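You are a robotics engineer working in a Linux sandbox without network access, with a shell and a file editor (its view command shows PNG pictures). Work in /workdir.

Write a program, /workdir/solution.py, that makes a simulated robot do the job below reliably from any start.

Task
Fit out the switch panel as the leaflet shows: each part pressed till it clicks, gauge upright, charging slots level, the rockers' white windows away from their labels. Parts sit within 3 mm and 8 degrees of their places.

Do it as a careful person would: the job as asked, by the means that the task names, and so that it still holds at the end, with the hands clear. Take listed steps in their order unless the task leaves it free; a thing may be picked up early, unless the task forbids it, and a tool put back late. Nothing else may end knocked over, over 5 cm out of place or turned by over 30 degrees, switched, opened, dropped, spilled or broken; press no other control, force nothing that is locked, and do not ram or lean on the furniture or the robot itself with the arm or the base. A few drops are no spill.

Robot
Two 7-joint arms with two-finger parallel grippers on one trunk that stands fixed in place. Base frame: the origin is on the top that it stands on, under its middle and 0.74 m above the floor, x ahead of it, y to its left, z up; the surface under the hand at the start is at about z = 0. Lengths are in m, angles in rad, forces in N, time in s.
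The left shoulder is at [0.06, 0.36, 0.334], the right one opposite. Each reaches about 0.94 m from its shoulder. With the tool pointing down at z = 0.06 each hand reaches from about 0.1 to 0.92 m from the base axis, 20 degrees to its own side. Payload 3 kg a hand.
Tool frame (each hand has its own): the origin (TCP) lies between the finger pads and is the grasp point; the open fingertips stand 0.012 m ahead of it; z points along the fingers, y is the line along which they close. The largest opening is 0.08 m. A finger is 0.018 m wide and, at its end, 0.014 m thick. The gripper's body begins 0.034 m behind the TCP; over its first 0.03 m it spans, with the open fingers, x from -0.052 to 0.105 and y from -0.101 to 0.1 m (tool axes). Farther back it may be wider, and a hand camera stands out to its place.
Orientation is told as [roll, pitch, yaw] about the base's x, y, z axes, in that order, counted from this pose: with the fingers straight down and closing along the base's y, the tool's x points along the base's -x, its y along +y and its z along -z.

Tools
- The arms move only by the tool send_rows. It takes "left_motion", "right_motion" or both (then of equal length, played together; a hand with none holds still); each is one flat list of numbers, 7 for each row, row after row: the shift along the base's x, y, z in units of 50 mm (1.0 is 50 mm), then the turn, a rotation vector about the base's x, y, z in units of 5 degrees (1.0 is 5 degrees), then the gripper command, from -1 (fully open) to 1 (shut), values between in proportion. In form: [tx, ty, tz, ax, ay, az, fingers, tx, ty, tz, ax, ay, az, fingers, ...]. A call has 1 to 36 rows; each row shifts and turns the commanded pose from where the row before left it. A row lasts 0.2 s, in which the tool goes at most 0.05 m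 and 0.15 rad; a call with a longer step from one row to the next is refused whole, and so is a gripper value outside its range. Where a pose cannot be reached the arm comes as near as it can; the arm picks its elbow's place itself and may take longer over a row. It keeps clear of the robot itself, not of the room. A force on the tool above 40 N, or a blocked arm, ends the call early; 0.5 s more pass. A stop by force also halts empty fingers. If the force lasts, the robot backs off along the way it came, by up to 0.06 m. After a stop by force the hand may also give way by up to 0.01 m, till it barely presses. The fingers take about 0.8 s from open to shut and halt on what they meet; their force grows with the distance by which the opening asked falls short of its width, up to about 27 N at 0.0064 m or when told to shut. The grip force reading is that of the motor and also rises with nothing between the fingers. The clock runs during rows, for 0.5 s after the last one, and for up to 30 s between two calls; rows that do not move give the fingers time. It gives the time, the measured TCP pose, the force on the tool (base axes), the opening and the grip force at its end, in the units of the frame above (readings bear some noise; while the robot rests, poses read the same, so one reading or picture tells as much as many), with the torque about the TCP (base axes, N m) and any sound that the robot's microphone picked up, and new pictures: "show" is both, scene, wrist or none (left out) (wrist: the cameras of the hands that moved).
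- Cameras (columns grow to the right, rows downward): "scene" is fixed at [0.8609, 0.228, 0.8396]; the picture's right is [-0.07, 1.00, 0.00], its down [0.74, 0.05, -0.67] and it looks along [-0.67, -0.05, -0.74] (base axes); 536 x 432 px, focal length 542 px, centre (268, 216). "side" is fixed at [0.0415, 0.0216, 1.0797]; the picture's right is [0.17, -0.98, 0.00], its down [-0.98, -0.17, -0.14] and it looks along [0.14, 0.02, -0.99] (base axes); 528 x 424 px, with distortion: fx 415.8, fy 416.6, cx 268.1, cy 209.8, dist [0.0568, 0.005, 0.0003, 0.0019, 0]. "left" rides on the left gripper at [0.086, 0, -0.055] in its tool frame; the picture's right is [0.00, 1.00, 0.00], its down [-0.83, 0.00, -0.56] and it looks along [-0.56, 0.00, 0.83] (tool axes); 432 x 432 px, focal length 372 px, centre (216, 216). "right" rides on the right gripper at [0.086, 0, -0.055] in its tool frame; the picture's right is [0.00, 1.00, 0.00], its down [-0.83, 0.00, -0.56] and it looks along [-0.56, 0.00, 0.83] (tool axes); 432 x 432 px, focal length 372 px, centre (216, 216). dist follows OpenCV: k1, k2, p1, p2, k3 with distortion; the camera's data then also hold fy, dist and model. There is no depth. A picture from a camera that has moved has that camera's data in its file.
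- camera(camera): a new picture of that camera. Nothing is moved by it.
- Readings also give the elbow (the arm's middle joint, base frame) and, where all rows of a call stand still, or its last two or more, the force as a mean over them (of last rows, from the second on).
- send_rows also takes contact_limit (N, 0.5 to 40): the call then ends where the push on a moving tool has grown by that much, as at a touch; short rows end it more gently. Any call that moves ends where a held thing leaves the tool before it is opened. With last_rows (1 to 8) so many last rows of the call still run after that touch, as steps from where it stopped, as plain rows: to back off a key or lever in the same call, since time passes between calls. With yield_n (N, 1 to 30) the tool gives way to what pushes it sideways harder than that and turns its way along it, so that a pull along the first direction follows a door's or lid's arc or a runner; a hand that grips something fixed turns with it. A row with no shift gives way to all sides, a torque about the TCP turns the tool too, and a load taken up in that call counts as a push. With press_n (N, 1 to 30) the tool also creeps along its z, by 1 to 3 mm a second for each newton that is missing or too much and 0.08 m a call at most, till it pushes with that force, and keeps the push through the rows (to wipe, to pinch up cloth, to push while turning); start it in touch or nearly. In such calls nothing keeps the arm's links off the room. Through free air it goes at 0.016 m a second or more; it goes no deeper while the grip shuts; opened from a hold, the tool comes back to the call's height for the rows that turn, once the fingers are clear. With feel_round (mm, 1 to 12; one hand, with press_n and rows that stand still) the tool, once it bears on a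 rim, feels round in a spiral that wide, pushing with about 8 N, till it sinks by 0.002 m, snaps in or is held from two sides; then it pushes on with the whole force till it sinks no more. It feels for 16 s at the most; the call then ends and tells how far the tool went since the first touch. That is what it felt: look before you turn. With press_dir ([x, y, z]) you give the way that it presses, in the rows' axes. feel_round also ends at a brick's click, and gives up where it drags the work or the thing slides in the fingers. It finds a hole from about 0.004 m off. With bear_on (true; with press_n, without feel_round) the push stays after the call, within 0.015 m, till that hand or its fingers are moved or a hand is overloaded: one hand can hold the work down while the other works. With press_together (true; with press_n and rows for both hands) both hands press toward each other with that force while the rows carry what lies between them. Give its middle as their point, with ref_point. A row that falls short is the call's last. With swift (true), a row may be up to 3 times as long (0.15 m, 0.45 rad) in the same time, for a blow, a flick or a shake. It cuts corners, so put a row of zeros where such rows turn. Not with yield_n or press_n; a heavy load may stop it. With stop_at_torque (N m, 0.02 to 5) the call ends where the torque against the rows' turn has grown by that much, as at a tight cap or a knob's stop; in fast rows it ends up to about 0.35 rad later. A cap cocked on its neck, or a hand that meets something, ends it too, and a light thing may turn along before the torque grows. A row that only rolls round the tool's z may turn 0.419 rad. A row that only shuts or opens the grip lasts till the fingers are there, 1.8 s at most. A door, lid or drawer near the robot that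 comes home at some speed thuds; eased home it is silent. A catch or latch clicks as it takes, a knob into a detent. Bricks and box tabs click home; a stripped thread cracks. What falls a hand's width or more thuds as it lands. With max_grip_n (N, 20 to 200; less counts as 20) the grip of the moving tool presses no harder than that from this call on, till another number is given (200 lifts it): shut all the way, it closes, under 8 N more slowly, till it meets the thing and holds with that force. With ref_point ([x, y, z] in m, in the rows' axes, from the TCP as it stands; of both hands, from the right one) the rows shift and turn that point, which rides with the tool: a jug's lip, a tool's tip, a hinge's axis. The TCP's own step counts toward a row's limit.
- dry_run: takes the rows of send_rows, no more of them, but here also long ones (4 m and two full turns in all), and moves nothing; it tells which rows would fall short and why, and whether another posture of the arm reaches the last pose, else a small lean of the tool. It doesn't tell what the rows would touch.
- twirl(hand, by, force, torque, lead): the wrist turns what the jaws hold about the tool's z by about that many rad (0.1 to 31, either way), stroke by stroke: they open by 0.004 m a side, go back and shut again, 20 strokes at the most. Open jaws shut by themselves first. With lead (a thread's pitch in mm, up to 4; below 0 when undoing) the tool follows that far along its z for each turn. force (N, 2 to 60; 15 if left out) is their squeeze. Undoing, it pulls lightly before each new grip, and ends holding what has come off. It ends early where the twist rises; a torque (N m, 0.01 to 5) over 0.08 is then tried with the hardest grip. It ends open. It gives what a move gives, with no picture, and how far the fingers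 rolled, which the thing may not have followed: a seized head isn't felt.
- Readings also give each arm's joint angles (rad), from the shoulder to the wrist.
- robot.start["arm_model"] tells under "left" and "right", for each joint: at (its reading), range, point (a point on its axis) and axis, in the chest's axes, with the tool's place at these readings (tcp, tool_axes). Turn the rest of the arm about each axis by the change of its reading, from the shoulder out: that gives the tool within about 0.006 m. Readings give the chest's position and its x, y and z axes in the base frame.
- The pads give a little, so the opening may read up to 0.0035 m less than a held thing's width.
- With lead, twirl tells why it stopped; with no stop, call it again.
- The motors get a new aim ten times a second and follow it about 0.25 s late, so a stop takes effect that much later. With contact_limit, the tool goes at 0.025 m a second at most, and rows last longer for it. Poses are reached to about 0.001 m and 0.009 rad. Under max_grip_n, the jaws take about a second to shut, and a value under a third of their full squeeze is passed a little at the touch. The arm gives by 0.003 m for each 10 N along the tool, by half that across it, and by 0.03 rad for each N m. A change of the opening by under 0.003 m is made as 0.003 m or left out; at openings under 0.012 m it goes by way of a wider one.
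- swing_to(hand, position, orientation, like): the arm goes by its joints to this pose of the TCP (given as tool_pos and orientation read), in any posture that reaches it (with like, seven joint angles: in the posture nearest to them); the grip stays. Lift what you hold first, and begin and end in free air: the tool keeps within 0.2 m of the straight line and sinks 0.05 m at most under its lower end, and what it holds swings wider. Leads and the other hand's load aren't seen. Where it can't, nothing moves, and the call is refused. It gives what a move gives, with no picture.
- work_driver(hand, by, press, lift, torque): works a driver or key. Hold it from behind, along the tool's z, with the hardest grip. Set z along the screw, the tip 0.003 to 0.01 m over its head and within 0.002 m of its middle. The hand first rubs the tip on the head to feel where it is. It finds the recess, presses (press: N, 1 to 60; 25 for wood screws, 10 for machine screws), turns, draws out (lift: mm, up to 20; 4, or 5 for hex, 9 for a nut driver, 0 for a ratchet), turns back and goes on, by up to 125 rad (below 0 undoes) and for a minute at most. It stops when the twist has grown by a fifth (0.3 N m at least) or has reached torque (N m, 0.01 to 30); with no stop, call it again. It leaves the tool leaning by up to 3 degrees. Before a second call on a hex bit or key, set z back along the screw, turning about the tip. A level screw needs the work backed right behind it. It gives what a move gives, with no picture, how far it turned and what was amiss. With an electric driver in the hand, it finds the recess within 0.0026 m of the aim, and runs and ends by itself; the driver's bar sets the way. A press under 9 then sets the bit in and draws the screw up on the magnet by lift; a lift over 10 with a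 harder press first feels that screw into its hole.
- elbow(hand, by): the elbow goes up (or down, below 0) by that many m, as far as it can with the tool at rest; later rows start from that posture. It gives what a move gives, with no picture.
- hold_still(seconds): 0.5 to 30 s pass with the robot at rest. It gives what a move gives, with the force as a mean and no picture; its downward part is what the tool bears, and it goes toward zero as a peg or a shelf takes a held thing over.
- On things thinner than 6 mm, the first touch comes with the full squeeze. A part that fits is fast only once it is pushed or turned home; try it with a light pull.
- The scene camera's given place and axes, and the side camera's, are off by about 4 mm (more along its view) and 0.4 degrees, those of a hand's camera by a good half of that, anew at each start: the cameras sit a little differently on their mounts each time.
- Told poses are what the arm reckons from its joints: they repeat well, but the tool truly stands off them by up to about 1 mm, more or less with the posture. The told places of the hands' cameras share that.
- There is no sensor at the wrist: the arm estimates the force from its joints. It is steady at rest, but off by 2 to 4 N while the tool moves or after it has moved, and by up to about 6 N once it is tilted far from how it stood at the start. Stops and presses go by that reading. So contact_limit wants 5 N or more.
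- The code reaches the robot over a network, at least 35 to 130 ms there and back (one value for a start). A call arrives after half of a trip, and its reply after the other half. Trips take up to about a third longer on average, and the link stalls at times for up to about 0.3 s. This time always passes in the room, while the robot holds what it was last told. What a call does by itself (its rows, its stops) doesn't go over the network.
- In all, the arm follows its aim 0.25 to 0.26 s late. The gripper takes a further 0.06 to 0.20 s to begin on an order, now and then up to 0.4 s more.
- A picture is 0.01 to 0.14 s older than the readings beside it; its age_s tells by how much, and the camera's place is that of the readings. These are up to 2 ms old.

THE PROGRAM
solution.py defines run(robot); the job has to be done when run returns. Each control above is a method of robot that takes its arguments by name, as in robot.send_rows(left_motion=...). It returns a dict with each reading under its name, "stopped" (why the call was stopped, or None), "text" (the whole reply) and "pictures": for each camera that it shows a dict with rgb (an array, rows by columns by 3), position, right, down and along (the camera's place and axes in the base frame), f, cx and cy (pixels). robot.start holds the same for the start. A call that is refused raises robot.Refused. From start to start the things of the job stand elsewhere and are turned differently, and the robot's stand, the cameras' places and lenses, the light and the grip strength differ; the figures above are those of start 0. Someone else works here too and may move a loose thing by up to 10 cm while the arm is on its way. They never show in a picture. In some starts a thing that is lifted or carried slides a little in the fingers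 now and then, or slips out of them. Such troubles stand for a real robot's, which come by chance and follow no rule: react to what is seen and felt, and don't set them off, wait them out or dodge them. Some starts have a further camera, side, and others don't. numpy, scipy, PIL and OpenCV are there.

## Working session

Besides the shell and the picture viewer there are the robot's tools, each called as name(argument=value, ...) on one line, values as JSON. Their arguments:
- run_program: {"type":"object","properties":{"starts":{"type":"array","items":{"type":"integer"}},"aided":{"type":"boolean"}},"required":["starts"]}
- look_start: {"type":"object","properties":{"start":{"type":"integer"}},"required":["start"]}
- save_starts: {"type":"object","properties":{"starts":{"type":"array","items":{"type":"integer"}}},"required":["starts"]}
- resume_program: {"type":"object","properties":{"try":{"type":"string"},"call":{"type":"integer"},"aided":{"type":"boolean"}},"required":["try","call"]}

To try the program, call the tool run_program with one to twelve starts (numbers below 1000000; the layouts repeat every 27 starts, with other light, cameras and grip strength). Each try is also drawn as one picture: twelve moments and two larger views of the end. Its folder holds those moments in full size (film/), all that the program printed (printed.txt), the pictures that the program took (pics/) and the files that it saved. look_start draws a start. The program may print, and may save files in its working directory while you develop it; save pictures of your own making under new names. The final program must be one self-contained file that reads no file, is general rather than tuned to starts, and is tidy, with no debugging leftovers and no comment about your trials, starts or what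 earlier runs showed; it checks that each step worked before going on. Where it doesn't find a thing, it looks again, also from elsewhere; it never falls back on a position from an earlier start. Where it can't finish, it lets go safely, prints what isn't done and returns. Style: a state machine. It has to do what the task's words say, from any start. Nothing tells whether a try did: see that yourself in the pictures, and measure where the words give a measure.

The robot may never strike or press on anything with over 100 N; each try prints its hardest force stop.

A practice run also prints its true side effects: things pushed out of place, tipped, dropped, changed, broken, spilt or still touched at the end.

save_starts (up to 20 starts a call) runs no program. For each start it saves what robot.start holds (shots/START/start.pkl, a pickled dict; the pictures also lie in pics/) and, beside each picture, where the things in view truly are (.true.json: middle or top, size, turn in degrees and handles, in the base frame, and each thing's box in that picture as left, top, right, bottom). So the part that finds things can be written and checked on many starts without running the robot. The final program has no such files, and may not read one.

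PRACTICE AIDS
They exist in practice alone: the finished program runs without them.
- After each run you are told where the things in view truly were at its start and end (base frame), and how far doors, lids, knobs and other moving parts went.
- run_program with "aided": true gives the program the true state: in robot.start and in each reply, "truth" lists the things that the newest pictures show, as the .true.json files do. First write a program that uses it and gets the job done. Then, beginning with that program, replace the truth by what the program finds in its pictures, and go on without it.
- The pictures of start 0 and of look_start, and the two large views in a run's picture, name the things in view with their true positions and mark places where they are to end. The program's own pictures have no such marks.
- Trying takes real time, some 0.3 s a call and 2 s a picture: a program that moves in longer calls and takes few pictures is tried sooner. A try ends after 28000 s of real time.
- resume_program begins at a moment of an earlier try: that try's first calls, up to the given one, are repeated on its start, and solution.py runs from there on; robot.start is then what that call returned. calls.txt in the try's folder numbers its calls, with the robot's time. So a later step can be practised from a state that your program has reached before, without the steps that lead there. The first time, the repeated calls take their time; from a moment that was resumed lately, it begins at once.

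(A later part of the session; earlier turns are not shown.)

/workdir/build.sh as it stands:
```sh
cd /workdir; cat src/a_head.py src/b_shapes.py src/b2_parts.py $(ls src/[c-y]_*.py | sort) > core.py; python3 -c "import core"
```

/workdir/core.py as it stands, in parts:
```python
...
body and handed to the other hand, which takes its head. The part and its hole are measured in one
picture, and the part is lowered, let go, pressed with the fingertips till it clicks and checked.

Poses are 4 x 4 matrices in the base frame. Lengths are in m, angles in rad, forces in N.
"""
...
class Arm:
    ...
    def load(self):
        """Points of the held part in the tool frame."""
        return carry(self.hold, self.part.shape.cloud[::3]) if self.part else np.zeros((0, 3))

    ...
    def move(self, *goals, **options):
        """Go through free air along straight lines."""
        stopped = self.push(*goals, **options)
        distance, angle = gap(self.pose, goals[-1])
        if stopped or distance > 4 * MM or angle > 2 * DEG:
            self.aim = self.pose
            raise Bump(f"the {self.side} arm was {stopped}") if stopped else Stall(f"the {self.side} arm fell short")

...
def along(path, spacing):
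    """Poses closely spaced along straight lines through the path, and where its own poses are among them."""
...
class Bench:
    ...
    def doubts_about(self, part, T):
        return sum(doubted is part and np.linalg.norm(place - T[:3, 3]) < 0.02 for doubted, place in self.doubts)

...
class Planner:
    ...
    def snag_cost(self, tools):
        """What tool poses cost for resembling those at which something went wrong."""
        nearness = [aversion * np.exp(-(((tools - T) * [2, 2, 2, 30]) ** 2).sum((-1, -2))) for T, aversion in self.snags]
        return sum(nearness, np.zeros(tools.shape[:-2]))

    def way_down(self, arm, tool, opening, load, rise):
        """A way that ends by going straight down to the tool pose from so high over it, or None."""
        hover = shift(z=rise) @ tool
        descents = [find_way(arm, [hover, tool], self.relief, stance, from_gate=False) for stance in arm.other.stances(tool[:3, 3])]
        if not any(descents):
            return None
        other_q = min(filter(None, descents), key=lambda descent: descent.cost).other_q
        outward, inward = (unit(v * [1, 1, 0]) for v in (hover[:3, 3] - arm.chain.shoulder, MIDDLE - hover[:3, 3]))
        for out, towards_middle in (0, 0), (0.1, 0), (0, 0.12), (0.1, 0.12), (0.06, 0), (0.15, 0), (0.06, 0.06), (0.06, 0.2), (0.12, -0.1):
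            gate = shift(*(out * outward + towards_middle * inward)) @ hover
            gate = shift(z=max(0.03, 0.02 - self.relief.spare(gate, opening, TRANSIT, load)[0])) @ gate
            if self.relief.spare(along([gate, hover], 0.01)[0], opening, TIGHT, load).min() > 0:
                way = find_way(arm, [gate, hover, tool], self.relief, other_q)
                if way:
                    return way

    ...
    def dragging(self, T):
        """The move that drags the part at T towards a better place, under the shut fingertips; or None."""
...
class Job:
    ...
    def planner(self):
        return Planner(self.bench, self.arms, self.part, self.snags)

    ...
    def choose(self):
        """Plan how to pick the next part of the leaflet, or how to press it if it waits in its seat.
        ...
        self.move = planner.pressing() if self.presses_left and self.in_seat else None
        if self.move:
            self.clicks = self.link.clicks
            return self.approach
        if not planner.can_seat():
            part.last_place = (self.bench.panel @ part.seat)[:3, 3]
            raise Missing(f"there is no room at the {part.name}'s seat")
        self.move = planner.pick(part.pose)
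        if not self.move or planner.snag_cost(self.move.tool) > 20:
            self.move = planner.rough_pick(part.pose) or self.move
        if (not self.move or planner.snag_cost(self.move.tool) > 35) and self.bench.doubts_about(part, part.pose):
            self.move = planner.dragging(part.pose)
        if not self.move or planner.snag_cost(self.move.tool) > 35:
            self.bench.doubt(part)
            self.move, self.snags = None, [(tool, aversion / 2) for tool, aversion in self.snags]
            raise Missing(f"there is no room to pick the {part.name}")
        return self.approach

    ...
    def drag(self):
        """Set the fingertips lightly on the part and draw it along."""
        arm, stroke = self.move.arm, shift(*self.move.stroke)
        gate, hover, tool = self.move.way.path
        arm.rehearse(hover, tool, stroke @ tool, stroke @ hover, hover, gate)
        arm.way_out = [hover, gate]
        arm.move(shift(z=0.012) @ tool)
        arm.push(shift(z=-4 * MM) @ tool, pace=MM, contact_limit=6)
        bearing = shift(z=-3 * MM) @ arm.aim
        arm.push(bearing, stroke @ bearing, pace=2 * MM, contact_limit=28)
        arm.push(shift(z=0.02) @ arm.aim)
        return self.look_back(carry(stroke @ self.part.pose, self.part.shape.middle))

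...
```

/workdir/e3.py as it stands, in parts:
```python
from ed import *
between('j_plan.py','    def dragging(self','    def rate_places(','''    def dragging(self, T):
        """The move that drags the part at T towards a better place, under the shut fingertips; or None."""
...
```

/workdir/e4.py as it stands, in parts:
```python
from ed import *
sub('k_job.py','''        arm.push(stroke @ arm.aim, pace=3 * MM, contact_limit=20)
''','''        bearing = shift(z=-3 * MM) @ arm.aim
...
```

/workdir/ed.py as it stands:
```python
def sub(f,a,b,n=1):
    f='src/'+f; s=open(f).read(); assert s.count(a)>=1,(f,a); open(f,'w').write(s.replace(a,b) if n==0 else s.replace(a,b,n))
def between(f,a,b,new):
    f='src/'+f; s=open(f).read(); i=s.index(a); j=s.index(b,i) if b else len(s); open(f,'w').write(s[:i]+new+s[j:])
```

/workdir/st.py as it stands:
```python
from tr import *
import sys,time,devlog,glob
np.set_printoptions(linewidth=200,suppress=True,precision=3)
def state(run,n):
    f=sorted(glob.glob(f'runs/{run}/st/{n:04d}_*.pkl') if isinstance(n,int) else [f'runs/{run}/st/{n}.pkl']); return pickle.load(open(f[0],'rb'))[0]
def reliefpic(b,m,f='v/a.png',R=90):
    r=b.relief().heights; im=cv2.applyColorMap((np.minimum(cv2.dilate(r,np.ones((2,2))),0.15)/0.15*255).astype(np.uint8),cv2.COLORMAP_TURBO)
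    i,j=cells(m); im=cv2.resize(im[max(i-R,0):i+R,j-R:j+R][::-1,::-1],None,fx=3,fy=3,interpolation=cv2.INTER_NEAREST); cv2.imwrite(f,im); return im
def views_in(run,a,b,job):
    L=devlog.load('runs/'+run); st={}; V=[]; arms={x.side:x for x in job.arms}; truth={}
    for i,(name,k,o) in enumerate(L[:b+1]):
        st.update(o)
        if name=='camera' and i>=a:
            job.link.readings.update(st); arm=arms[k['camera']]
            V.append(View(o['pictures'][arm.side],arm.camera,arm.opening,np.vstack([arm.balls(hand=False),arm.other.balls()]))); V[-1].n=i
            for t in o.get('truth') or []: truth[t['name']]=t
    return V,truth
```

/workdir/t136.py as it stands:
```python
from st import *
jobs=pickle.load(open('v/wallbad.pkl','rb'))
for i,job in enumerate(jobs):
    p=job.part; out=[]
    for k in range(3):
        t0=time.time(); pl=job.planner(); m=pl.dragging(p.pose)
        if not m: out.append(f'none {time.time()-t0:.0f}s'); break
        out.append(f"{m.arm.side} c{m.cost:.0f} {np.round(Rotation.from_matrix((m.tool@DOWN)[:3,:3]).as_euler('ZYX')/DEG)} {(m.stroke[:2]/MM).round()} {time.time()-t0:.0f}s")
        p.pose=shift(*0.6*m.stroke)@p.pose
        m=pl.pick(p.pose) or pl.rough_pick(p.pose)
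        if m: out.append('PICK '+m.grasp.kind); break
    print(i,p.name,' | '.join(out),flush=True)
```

View /workdir/v/a.png

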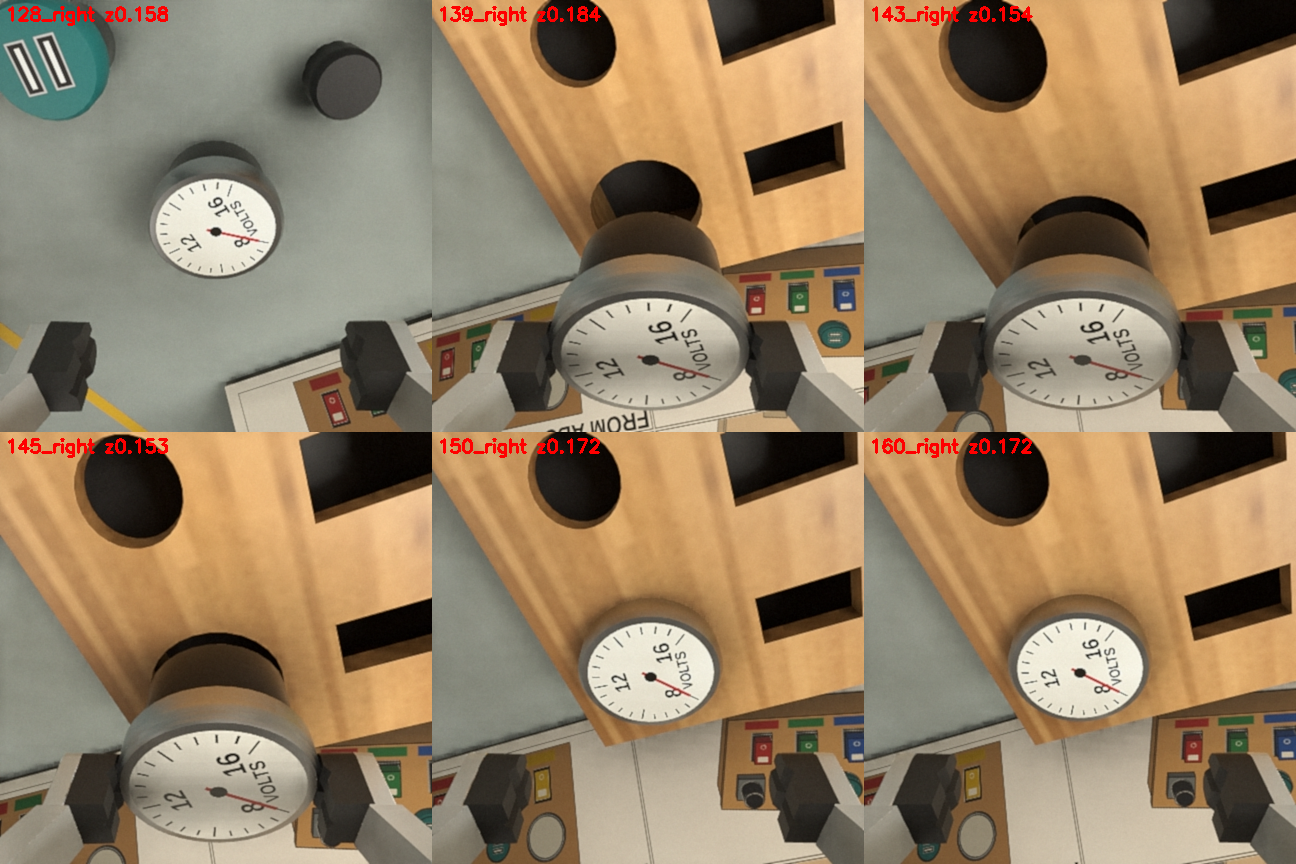

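```bash
cd /workdir && export OPENBLAS_NUM_THREADS=1 && cat > e5.py <<'E'
from ed import *
sub('a_head.py','''picture, and the part is lowered, let go, pressed with the fingertips till it clicks and checked.
''','''picture, and the part is lowered, let go, pressed with the fingertips till it clicks and checked.
A part that cannot be picked so is first shifted, or dragged into the open.
''')
sub('k_job.py','''        """Set the fingertips lightly on the part and draw it along."""''','''        """Feel for the part's top, bear on it with about 10 N and draw it along."""''')
sub('k_job.py','''        if (not self.move or planner.snag_cost(self.move.tool) > 35) and self.bench.doubts_about(part, part.pose):
            self.move = planner.dragging(part.pose)
        if not self.move or planner.snag_cost(self.move.tool) > 35:
''','''        if planner.worn_out(self.move, 35) and self.bench.doubts_about(part, part.pose):
            self.move = planner.dragging(part.pose)
        if planner.worn_out(self.move, 35):
''')
sub('k_job.py','''        if not self.move or planner.snag_cost(self.move.tool) > 20:
''','''        if planner.worn_out(self.move, 20):
''')
sub('j_plan.py','''    def way_down(self''','''    def worn_out(self, move, limit):
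        """Whether there is no move, or only one whose like has gone wrong too often."""
        return not move or self.snag_cost(move.tool) > limit

    def way_down(self''')
E
python e5.py && sh build.sh && cp core.py solution.py && diff sol_052.py solution.py; python -m pyflakes solution.py 2>&1 | head -3; python t136.py | cut -c1-90 | head -3
```

```text
6a7
> A part that cannot be picked so is first shifted, or dragged into the open.
266a268,273
> def tips_at(point, tool):
>     """The tool pose, shifted so that the lowest part of the fingertips is at the point."""
>     tips = carry(tool, np.array([[-8 * MM, 0, TIP], [0, 0, TIP + MM], [8 * MM, 0, TIP]]))
>     return shift(*(point - tips[tips[:, 2].argmin()])) @ tool
> 
> 
295c302
<     kind: str  # "head": fit for seating the part, "body": for handing it over, "rough": only for shifting it on the bench
---
>     kind: str  # "head": fit for seating the part, "body": for handing it over, "rough": for shifting it, "top": for dragging it
360,361c367
<         tips = carry(tool, np.array([[-8 * MM, 0, TIP], [0, 0, TIP + MM], [8 * MM, 0, TIP]]))
<         return shift(*(carry(self.pose, np.array([0, 0, face])) - tips[tips[:, 2].argmin()])) @ tool, 13 * MM * (z.max() > face + MM)
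---
>         return tips_at(carry(self.pose, np.array([0, 0, face])), tool), 13 * MM * (z.max() > face + MM)
1534a1541
> STROKE = 0.035  # how far a part is dragged at a time
1542c1549
<     """An arm's way to a pose at which it takes, leaves or (with no grasp) presses a part, and its opening on the way."""
---
>     """An arm's way to a pose at which it takes, leaves, drags or (with no grasp) presses a part, and its opening on the way."""
1548a1556
>     stroke: np.ndarray = None  # the shift by which the part is to be dragged
1599a1608,1611
>     def worn_out(self, move, limit):
>         """Whether there is no move, or only one whose like has gone wrong too often."""
>         return not move or self.snag_cost(move.tool) > limit
> 
1797,1798c1809,1831
<     def free_spots(self):
<         """Bare places on the bench, those with much room and near the middle first."""
---
>     def dragging(self, T):
>         """The move that drags the part at T towards a better place, under the shut fingertips; or None."""
>         def work_out(cost, arm, tool, stroke):
>             clear = self.relief.spare(along([tool, shift(*stroke) @ tool], 0.01)[0], 0, TIGHT).min() > 0
>             way = clear and self.way_down(arm, tool, 0, None, RISE)
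>             return way and Move(arm, Grasp(inverse(T) @ tool, 0, "top", cost), way, 0, cost + way.cost, stroke=stroke)
> 
>         cloud, (_, merit) = carry(T, self.part.shape.cloud), self.rate_places()
>         top, middle = cloud[cloud[:, 2] > cloud[:, 2].max() - MM].mean(0), carry(T, self.part.shape.middle)
>         strokes = STROKE * turn("z", np.arange(0, 360, 20) * DEG)[:, :3, 0]
>         swept = cloud[::3] + np.linspace(0.3, 1, 4)[:, None, None, None] * strokes[:, None]
>         drawbacks = 200 * ((self.relief.heights[cells(swept)] > swept[..., 2] + 2 * MM).mean((0, 2)) - merit[cells(middle + strokes)])
>         angles = np.array(list(itertools.product(range(0, 360, 15), range(-40, 41, 10)))) * DEG
>         on_top = np.array([tips_at(top, turn("z", yaw) @ turn("y", pitch) @ DOWN) for yaw, pitch in angles])
>         options = []
>         for way, ahead in itertools.product(np.argsort(drawbacks)[:3], (0, 0.1, 0.2)):
>             tools = shift(*ahead * strokes[way]) @ on_top
>             costs = drawbacks[way] - drawbacks.min() + 15 * ahead + abs(angles[:, 1]) / (8 * DEG) + self.snag_cost(tools)
>             options += [(costs[index], arm, tools[index], strokes[way]) for index in self.hopeful(tools, None) for arm in self.arms]
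>         return cheapest(options, work_out, 200)
> 
>     def rate_places(self):
>         """For each of the map's cells, the bare room round it and its merit as a place for a part: much room, near the middle."""
1803a1837,1841
>         return room, merit
> 
>     def free_spots(self):
>         """Bare places on the bench, the best first."""
>         places, (room, merit) = cell_points(), self.rate_places()
1941a1980,1992
>     def look_back(self, place):
>         """Rise from the part, which has been left near a place on the bench, and find how it rests; gives the next state."""
>         arm, views = self.move.arm, []
>         for rise in 0.07, 0.12:
>             with contextlib.suppress(Stall):
>                 arm.move(shift(z=rise) @ self.move.tool)
>             views.append(arm.view())
>         arm.way_out = arm.way_out[-1:]
>         arm.leave()
>         self.bench.find_again(self.part, place * [1, 1, 0], views)
>         self.setbacks += 1
>         return self.choose if self.setbacks <= MOST_SETBACKS else self.finish
> 
1977c2028,2031
<         """Plan how to pick the next part of the leaflet, or how to press it if it waits in its seat."""
---
>         """Plan how to pick the next part of the leaflet, or how to press it if it waits in its seat.
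> 
>         A part that is found twice at a place with no room to pick it is dragged into the open.
>         """
1999c2053
<         if not self.move or planner.snag_cost(self.move.tool) > 20:
---
>         if planner.worn_out(self.move, 20):
2001c2055,2057
<         if not self.move or planner.snag_cost(self.move.tool) > 35:
---
>         if planner.worn_out(self.move, 35) and self.bench.doubts_about(part, part.pose):
>             self.move = planner.dragging(part.pose)
>         if planner.worn_out(self.move, 35):
2022a2079,2082
>         if self.move.grasp.kind == "top":
>             if np.linalg.norm(carry(T, part.shape.middle) - middle) > 4 * MM:
>                 raise Refusal(f"the {part.name} has to be dragged another way")
>             return self.drag
2043a2104,2116
>     def drag(self):
>         """Feel for the part's top, bear on it with about 10 N and draw it along."""
>         arm, stroke = self.move.arm, shift(*self.move.stroke)
>         gate, hover, tool = self.move.way.path
>         arm.rehearse(hover, tool, stroke @ tool, stroke @ hover, hover, gate)
>         arm.way_out = [hover, gate]
>         arm.move(shift(z=0.012) @ tool)
>         arm.push(shift(z=-4 * MM) @ tool, pace=MM, contact_limit=6)
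>         bearing = shift(z=-3 * MM) @ arm.aim
>         arm.push(bearing, stroke @ bearing, pace=2 * MM, contact_limit=28)
>         arm.push(shift(z=0.02) @ arm.aim)
>         return self.look_back(carry(stroke @ self.part.pose, self.part.shape.middle))
> 
2104,2113c2177
<         views = []
<         for rise in 0.07, 0.12:
<             with contextlib.suppress(Stall):
<                 arm.move(shift(z=rise) @ self.move.tool)
<             views.append(arm.view())
<         arm.way_out = arm.way_out[-1:]
<         arm.leave()
<         self.bench.find_again(part, laid[:3, 3] * [1, 1, 0], views)
<         self.setbacks += 1
<         return self.choose if self.setbacks <= MOST_SETBACKS else self.finish
---
>         return self.look_back(laid[:3, 3])
python3.13: No module named pyflakes
0 knob left c3 [ 0. -0.  0.] [18. 30.] 0s | PICK rough
1 knob none 0s
2 gauge left c8 [-120.  -20.    0.] [-27. -22.] 1s | none 0s
```

```bash
cd /workdir && export OPENBLAS_NUM_THREADS=1 && python - <<'E'
from ed import *
sub('k_job.py','''and self.bench.doubts_about(part, part.pose):
            self.move = planner.dragging''','''and self.bench.doubts_about(part, part.pose) and not self.in_seat:
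            self.move = planner.dragging''')
E
sh build.sh && cp core.py solution.py && python - <<'E'
from st import *
job=pickle.load(open('v/job400.pkl','rb')); k=job.part; T=k.pose; job.survey_due=False
for i in range(2):
    k.pose=T
    try: print(job.choose().__name__,job.move.grasp.kind,job.move.stroke)
    except Setback as e: print('setback',e)
E
md5sum solution.py
```

```text
setback there is no room to pick the knob
approach top [0.018 0.03  0.   ]
1566eb9147c781ce611cf8a6ff2c70c7  solution.py
```

run_program(starts=[406,407,408,409,410,411], aided=false)

```text
start 406: the program ran to its end; ended at 1050 s after 670 calls; force stops 0; side effects: none; picture: runs/061_start406/film.png
truly, at the start (base frame, m): switch panel middle [0.264, -0.104, 0.026], turned -20.0 degrees; battery gauge middle [0.296, -0.349, 0.02], turned 100.0 degrees; charging outlet middle [0.199, -0.274, 0.021], turned -29.0 degrees; power outlet middle [0.437, -0.411, 0.015], turned -57.0 degrees; dimmer unit middle [0.329, -0.258, 0.016], turned 111.0 degrees; dimmer knob middle [0.399, -0.305, 0.01], turned 2.0 degrees; yellow rocker switch middle [0.308, 0.221, 0.012], turned 137.0 degrees; blue rocker switch middle [0.196, 0.145, 0.012], turned -2.0 degrees; green rocker switch middle [0.47, 0.188, 0.012], turned 33.0 degrees; red rocker switch middle [0.354, 0.066, 0.012], turned 152.0 degrees; leaflet middle [0.57, -0.082, 0.133], turned -84.0 degrees; rack back board middle [0.39, -0.545, 0.049], turned -90.0 degrees; rack upright middle [0.267, -0.428, 0.058], turned -90.0 degrees; rack upright middle [0.267, -0.48, 0.058], turned -90.0 degrees; back board holder middle [0.39, -0.545, 0.012], turned -90.0 degrees; heat gun switch middle [0.867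, -0.174, 0.219], turned to -24.0 degrees (shut -24.0, open 24.0)
truly, at the end (base frame, m): switch panel middle [0.263, -0.104, 0.026], turned -21.0 degrees; battery gauge middle [0.195, -0.04, 0.043], turned -21.0 degrees; charging outlet middle [0.262, -0.065, 0.042], turned -21.0 degrees; power outlet middle [0.313, -0.085, 0.042], turned -42.0 degrees; dimmer unit middle [0.365, -0.104, 0.051], turned 159.0 degrees; dimmer knob middle [0.365, -0.104, 0.07], turned -25.0 degrees; yellow rocker switch middle [0.174, -0.101, 0.046], turned -21.0 degrees; blue rocker switch middle [0.227, -0.121, 0.046], turned -20.0 degrees; green rocker switch middle [0.279, -0.14, 0.046], turned -21.0 degrees; red rocker switch middle [0.332, -0.16, 0.046], turned -21.0 degrees
truly, parts that move: heat gun switch turns from -24 (shut) to 24 (open) degrees: -24 at the start, -24 to -24 on the way, -24 at the end
The gauge has clicked, 0.2 mm and 0.3 degrees from its place.
The charging outlet has clicked, 1.7 mm and 0.5 degrees from its place.
The power outlet has clicked, 0.9 mm and 0.1 degrees from its place.
The dimmer has clicked, 0.3 mm and 0.3 degrees from its place.
The knob has clicked, 0.4 mm and 0.3 degrees from its place.
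The red rocker has clicked, 0.9 mm and 1.0 degrees from its place.
The green rocker has clicked, 1.0 mm and 0.5 degrees from its place.
The blue rocker has clicked, 0.6 mm and 2.0 degrees from its place.
The yellow rocker has clicked, 0.7 mm and 0.3 degrees from its place.
All parts are fitted and have clicked.

start 407: the program ran to its end; ended at 1270 s after 804 calls; force stops 1, the hardest at 40 N; side effects: none; picture: runs/061_start407/film.png
truly, at the start (base frame, m): switch panel middle [0.277, -0.089, 0.026], turned -90.0 degrees; battery gauge middle [0.198, -0.354, 0.02], turned -18.0 degrees; charging outlet middle [0.446, -0.329, 0.021], turned 113.0 degrees; power outlet middle [0.408, -0.115, 0.015], turned -79.0 degrees; dimmer unit middle [0.299, -0.302, 0.016], turned -124.0 degrees; dimmer knob middle [0.099, -0.229, 0.01], turned -118.0 degrees; yellow rocker switch middle [0.252, 0.165, 0.012], turned 139.0 degrees; blue rocker switch middle [0.328, 0.092, 0.012], turned 162.0 degrees; green rocker switch middle [0.16, -0.09, 0.012], turned 179.0 degrees; red rocker switch middle [0.391, 0.07, 0.012], turned 178.0 degrees; leaflet middle [0.577, -0.059, 0.133], turned -86.0 degrees; rack back board middle [0.39, -0.545, 0.049], turned -90.0 degrees; rack upright middle [0.267, -0.532, 0.058], turned -90.0 degrees; rack upright middle [0.267, -0.48, 0.058], turned -90.0 degrees; back board holder middle [0.39, -0.545, 0.012], turned -90.0 degrees; rack upright middle [0.267, -0.428, 0.058], turned -90.0 degrees
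truly, at the end (base frame, m): switch panel middle [0.277, -0.086, 0.026], turned -91.0 degrees; battery gauge middle [0.314, -0.001, 0.043], turned -91.0 degrees; charging outlet middle [0.313, -0.072, 0.042], turned 89.0 degrees; power outlet middle [0.313, -0.127, 0.042], turned -114.0 degrees; dimmer unit middle [0.312, -0.183, 0.051], turned -91.0 degrees; dimmer knob middle [0.312, -0.183, 0.07], turned 42.0 degrees; yellow rocker switch middle [0.25, -0.002, 0.046], turned -91.0 degrees; blue rocker switch middle [0.25, -0.058, 0.046], turned -91.0 degrees; green rocker switch middle [0.249, -0.114, 0.046], turned -91.0 degrees; red rocker switch middle [0.248, -0.17, 0.046], turned -91.0 degrees
truly, parts that move: crimper pump lever turns from 0 (shut) to 40 (open) degrees: -0 at the start, -0 to -0 on the way, -0 at the end; crimper release valve turns from 0 (shut) to 90 (open) degrees: 0 at the start, 0 to 0 on the way, 0 at the end
The gauge has clicked, 0.2 mm and 0.5 degrees from its place.
The charging outlet has clicked, 1.4 mm and 0.5 degrees from its place.
The power outlet has clicked, 1.0 mm and 0.3 degrees from its place.
The dimmer has clicked, 0.6 mm and 0.2 degrees from its place.
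The knob has clicked, 1.0 mm and 0.5 degrees from its place.
The red rocker has clicked, 0.6 mm and 1.5 degrees from its place.
Setback: the green rocker does not click.
The green rocker has clicked, 0.2 mm and 0.7 degrees from its place.
The blue rocker has clicked, 0.6 mm and 1.5 degrees from its place.
Setback: the yellow rocker does not click.
The yellow rocker has clicked, 0.5 mm and 0.4 degrees from its place.
All parts are fitted and have clicked.

start 408: the program ran to its end; ended at 1502 s after 916 calls; force stops 0; side effects: none; picture: runs/061_start408/film.png
truly, at the start (base frame, m): switch panel middle [0.278, -0.324, 0.026], turned -90.0 degrees; battery gauge middle [0.121, -0.497, 0.02], turned -25.0 degrees; charging outlet middle [0.16, -0.235, 0.021], turned 139.0 degrees; power outlet middle [0.427, -0.36, 0.015], turned 79.0 degrees; dimmer unit middle [0.159, -0.599, 0.016], turned -175.0 degrees; dimmer knob middle [0.426, -0.612, 0.01], turned -84.0 degrees; yellow rocker switch middle [0.433, -0.276, 0.012], turned 149.0 degrees; blue rocker switch middle [0.131, -0.123, 0.012], turned -162.0 degrees; green rocker switch middle [0.284, -0.085, 0.012], turned -103.0 degrees; red rocker switch middle [0.352, -0.507, 0.012], turned 126.0 degrees; rack upright middle [0.267, -0.678, 0.058], turned -90.0 degrees; red hose tail middle [0.381, 0.14, 0.031], turned -90.0 degrees; rack upright middle [0.267, -0.73, 0.058], turned -90.0 degrees; leaflet middle [0.599, -0.315, 0.133], turned -90.0 degrees; rack upright middle [0.267, -0.782, 0.058], turned -90.0 degrees; strainer bowl middle [0.3, 0.055, 0.028], turned -90.0 degrees
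truly, at the end (base frame, m): switch panel middle [0.279, -0.324, 0.026], turned -90.0 degrees; battery gauge middle [0.314, -0.238, 0.043], turned -90.0 degrees; charging outlet middle [0.315, -0.309, 0.042], turned -90.0 degrees; power outlet middle [0.315, -0.364, 0.042], turned -90.0 degrees; dimmer unit middle [0.315, -0.42, 0.051], turned 90.0 degrees; dimmer knob middle [0.315, -0.42, 0.07], turned -129.0 degrees; yellow rocker switch middle [0.25, -0.241, 0.046], turned -90.0 degrees; blue rocker switch middle [0.251, -0.297, 0.046], turned -90.0 degrees; green rocker switch middle [0.251, -0.353, 0.046], turned -90.0 degrees; red rocker switch middle [0.251, -0.409, 0.046], turned -90.0 degrees; rack upright middle [0.267, -0.73, 0.058], turned -90.0 degrees; rack upright middle [0.267, -0.782, 0.058], turned -90.0 degrees
The gauge has clicked, 0.4 mm and 0.4 degrees from its place.
The charging outlet has clicked, 1.3 mm and 0.3 degrees from its place.
The power outlet has clicked, 1.2 mm and 0.3 degrees from its place.
The dimmer has clicked, 1.4 mm and 1.0 degrees from its place.
The knob has clicked, 0.3 mm and 0.3 degrees from its place.
The red rocker has clicked, 1.4 mm and 0.4 degrees from its place.
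Setback: the green rocker cannot be seated as it is held.
The green rocker has clicked, 0.4 mm and 0.6 degrees from its place.
Setback: the blue rocker has to be handed over another way.
Setback: the left arm cannot follow the planned way.
Setback: the left arm cannot follow the planned way.
Setback: the left arm cannot follow the planned way.
Setback: the left arm cannot follow the planned way.
Setback: the left arm cannot follow the planned way.
Setback: the left arm cannot follow the planned way.
Setback: the left arm cannot follow the planned way.
Setback: the left arm cannot follow the planned way.
Setback: the left arm cannot follow the planned way.
Setback: the left arm cannot follow the planned way.
Setback: the left arm cannot follow the planned way.
Setback: the left arm cannot follow the planned way.
The blue rocker has clicked, 0.5 mm and 0.6 degrees from its place.
The yellow rocker has clicked, 0.4 mm and 1.3 degrees from its place.
All parts are fitted and have clicked.

start 409: the program ran to its end; ended at 2434 s after 1522 calls; force stops 0; side effects: none; picture: runs/061_start409/film.png
truly, at the start (base frame, m): switch panel middle [0.279, 0.173, 0.026], turned -88.0 degrees; battery gauge middle [0.428, 0.181, 0.02], turned 93.0 degrees; charging outlet middle [0.181, -0.026, 0.021], turned -15.0 degrees; power outlet middle [0.266, -0.03, 0.015], turned -180.0 degrees; dimmer unit middle [0.448, 0.069, 0.016], turned 158.0 degrees; dimmer knob middle [0.335, -0.124, 0.01], turned -138.0 degrees; yellow rocker switch middle [0.418, 0.275, 0.012], turned 45.0 degrees; blue rocker switch middle [0.088, 0.196, 0.012], turned 59.0 degrees; green rocker switch middle [0.088, 0.125, 0.012], turned 12.0 degrees; red rocker switch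 middle [0.351, 0.374, 0.012], turned 63.0 degrees; leaflet middle [0.599, 0.185, 0.133], turned -90.0 degrees; red hose tail middle [0.381, 0.64, 0.031], turned -90.0 degrees; strainer bowl middle [0.3, 0.555, 0.028], turned -90.0 degrees; blue hose tail middle [0.273, 0.64, 0.031], turned -90.0 degrees; hose tail holder middle [0.3, 0.64, 0.01], turned -90.0 degrees; strainer screen middle [0.22, 0.555, 0.026], turned -90.0 degrees
truly, at the end (base frame, m): switch panel middle [0.28, 0.174, 0.026], turned -88.0 degrees; battery gauge middle [0.313, 0.261, 0.043], turned -88.0 degrees; charging outlet middle [0.315, 0.19, 0.042], turned -88.0 degrees; power outlet middle [0.317, 0.135, 0.042], turned 149.0 degrees; dimmer unit middle [0.319, 0.079, 0.051], turned -178.0 degrees; dimmer knob middle [0.319, 0.079, 0.07], turned 131.0 degrees; yellow rocker switch middle [0.249, 0.257, 0.046], turned -88.0 degrees; blue rocker switch middle [0.251, 0.201, 0.046], turned -88.0 degrees; green rocker switch middle [0.253, 0.145, 0.046], turned -88.0 degrees; red rocker switch middle [0.254, 0.089, 0.046], turned -88.0 degrees
The gauge has clicked, 0.3 mm and 0.3 degrees from its place.
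The charging outlet has clicked, 0.7 mm and 0.6 degrees from its place.
Setback: the power outlet slipped out of the right hand.
The power outlet has clicked, 1.7 mm and 0.5 degrees from its place.
Setback: the dimmer slipped out of the left hand.
Setback: the dimmer is not in sight.
Setback: the dimmer is not in sight.
Setback: the left arm's swing was stopped (left hand): the held thing left the tool; the commanded pose is now the measured one.
Setback: the left arm's swing was stopped (left hand): the held thing left the tool; the commanded pose is now the measured one.
Setback: there is no room to pick the dimmer.
The dimmer has clicked, 1.8 mm and 0.8 degrees from its place.
The knob has clicked, 0.4 mm and 0.4 degrees from its place.
The red rocker has clicked, 0.1 mm and 1.0 degrees from its place.
Setback: the green rocker slipped out of the left hand.
The green rocker has clicked, 1.7 mm and 0.3 degrees from its place.
Setback: the blue rocker slipped out of the left hand.
Setback: the blue rocker slipped out of the right hand.
The blue rocker has clicked, 0.6 mm and 1.0 degrees from its place.
The yellow rocker has clicked, 0.2 mm and 0.9 degrees from its place.
All parts are fitted and have clicked.

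start 410: the program ran to its end; ended at 1163 s after 731 calls; force stops 0; side effects: none; picture: runs/061_start410/film.png
truly, at the start (base frame, m): switch panel middle [0.293, -0.134, 0.026], turned -1.0 degrees; battery gauge middle [0.467, -0.3, 0.02], turned -6.0 degrees; charging outlet middle [0.319, 0.1, 0.021], turned -150.0 degrees; power outlet middle [0.304, -0.355, 0.015], turned 131.0 degrees; dimmer unit middle [0.464, -0.404, 0.016], turned 122.0 degrees; dimmer knob middle [0.291, 0.032, 0.01], turned 177.0 degrees; yellow rocker switch middle [0.349, 0.189, 0.012], turned 169.0 degrees; blue rocker switch middle [0.233, 0.004, 0.012], turned -34.0 degrees; green rocker switch middle [0.103, 0.215, 0.012], turned 58.0 degrees; red rocker switch middle [0.42, 0.18, 0.012], turned -22.0 degrees; rack back board middle [0.39, -0.545, 0.049], turned -90.0 degrees; rack upright middle [0.267, -0.428, 0.058], turned -90.0 degrees; leaflet middle [0.562, -0.029, 0.133], turned -89.0 degrees; rack upright middle [0.267, -0.48, 0.058], turned -90.0 degrees; back board holder middle [0.39, -0.545, 0.012], turned -90.0 degrees; red hose tail middle [0.381, 0.39, 0.031], turned -90.0 degrees
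truly, at the end (base frame, m): switch panel middle [0.291, -0.134, 0.026], turned -1.0 degrees; battery gauge middle [0.206, -0.097, 0.043], turned -1.0 degrees; charging outlet middle [0.277, -0.098, 0.042], turned 180.0 degrees; power outlet middle [0.332, -0.099, 0.042], turned -133.0 degrees; dimmer unit middle [0.388, -0.099, 0.051], turned -91.0 degrees; dimmer knob middle [0.388, -0.099, 0.07], turned 150.0 degrees; yellow rocker switch middle [0.207, -0.161, 0.046], turned -1.0 degrees; blue rocker switch middle [0.263, -0.162, 0.046], turned -1.0 degrees; green rocker switch middle [0.319, -0.162, 0.046], turned -1.0 degrees; red rocker switch middle [0.375, -0.163, 0.046], turned -1.0 degrees
The gauge has clicked, 0.2 mm and 0.2 degrees from its place.
The charging outlet has clicked, 1.9 mm and 0.6 degrees from its place.
The power outlet has clicked, 0.7 mm and 0.3 degrees from its place.
Setback: no clear route for the left arm.
Setback: no clear route for the left arm.
The dimmer has clicked, 1.2 mm and 0.2 degrees from its place.
The knob has clicked, 0.6 mm and 0.4 degrees from its place.
The red rocker has clicked, 0.8 mm and 0.9 degrees from its place.
The green rocker has clicked, 1.0 mm and 0.7 degrees from its place.
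The blue rocker has clicked, 0.7 mm and 0.5 degrees from its place.
The yellow rocker has clicked, 1.0 mm and 0.3 degrees from its place.
All parts are fitted and have clicked.

start 411: the program ran to its end; ended at 2125 s after 1286 calls; force stops 1, the hardest at 40 N; side effects: none; picture: runs/061_start411/film.png
truly, at the start (base frame, m): switch panel middle [0.27, -0.015, 0.026], turned -90.0 degrees; battery gauge middle [0.272, -0.255, 0.02], turned 107.0 degrees; charging outlet middle [0.142, 0.069, 0.021], turned -22.0 degrees; power outlet middle [0.428, -0.054, 0.015], turned 26.0 degrees; dimmer unit middle [0.197, -0.281, 0.016], turned -67.0 degrees; dimmer knob middle [0.396, -0.266, 0.01], turned -89.0 degrees; yellow rocker switch middle [0.21, 0.252, 0.012], turned 166.0 degrees; blue rocker switch middle [0.374, -0.198, 0.012], turned -147.0 degrees; green rocker switch middle [0.203, 0.182, 0.012], turned -88.0 degrees; red rocker switch middle [0.386, 0.014, 0.012], turned -10.0 degrees; leaflet middle [0.593, 0.027, 0.133], turned -89.0 degrees; red hose tail middle [0.381, 0.44, 0.031], turned -90.0 degrees; label printer cover middle [0.874, 0.42, 0.205], turned to -0.0 degrees (shut 0.0, open 110.0); yellow hose tail middle [0.327, 0.44, 0.031], turned -90.0 degrees; strainer bowl middle [0.3, 0.355, 0.028], turned -90.0 degrees; heat gun middle [0.892, -0.057, 0.193], turned 82.0 degrees
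truly, at the end (base frame, m): switch panel middle [0.271, -0.014, 0.026], turned -90.0 degrees; battery gauge middle [0.306, 0.072, 0.043], turned -90.0 degrees; charging outlet middle [0.307, 0.001, 0.042], turned -90.0 degrees; power outlet middle [0.307, -0.054, 0.042], turned -39.0 degrees; dimmer unit middle [0.307, -0.11, 0.051], turned -90.0 degrees; dimmer knob middle [0.307, -0.11, 0.07], turned -25.0 degrees; yellow rocker switch middle [0.242, 0.07, 0.046], turned -90.0 degrees; blue rocker switch middle [0.243, 0.014, 0.046], turned -90.0 degrees; green rocker switch middle [0.243, -0.042, 0.046], turned -90.0 degrees; red rocker switch middle [0.243, -0.098, 0.046], turned -90.0 degrees
truly, parts that move: label printer cover turns from 0 (shut) to 110 (open) degrees: -0 at the start, -0 to -0 on the way, -0 at the end; multimeter dial turns from 0 (shut) to 120 (open) degrees: 0 at the start, 0 to 0 on the way, 0 at the end
Setback: the gauge slipped out of the left hand.
Setback: there is no room to pick the gauge.
The gauge has clicked, 0.3 mm and 0.5 degrees from its place.
Setback: the charging outlet slipped out of the right hand.
The charging outlet has clicked, 1.3 mm and 0.2 degrees from its place.
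The power outlet has clicked, 1.0 mm and 0.4 degrees from its place.
Setback: the dimmer is not where it was.
The dimmer has clicked, 0.4 mm and 0.4 degrees from its place.
The knob has clicked, 0.3 mm and 0.2 degrees from its place.
The red rocker has clicked, 0.6 mm and 0.7 degrees from its place.
The green rocker has clicked, 0.6 mm and 0.7 degrees from its place.
Setback: the left arm was stopped in row 3 (left hand): the held thing left the tool; the commanded pose is now the measured one.
Setback: the blue rocker slipped out of the left hand.
Setback: the blue rocker slipped out of the left hand.
The blue rocker has clicked, 0.5 mm and 1.2 degrees from its place.
The yellow rocker has clicked, 0.1 mm and 1.6 degrees from its place.
All parts are fitted and have clicked.
```

```bash
cd /workdir && md5sum solution.py core.py runs/061_start411/solution.py && ls runs | tail -7 | tr '\n' ' '
```

```text
1566eb9147c781ce611cf8a6ff2c70c7  solution.py
1566eb9147c781ce611cf8a6ff2c70c7  core.py
1566eb9147c781ce611cf8a6ff2c70c7  runs/061_start411/solution.py
060_start49 061_start406 061_start407 061_start408 061_start409 061_start410 061_start411 
```

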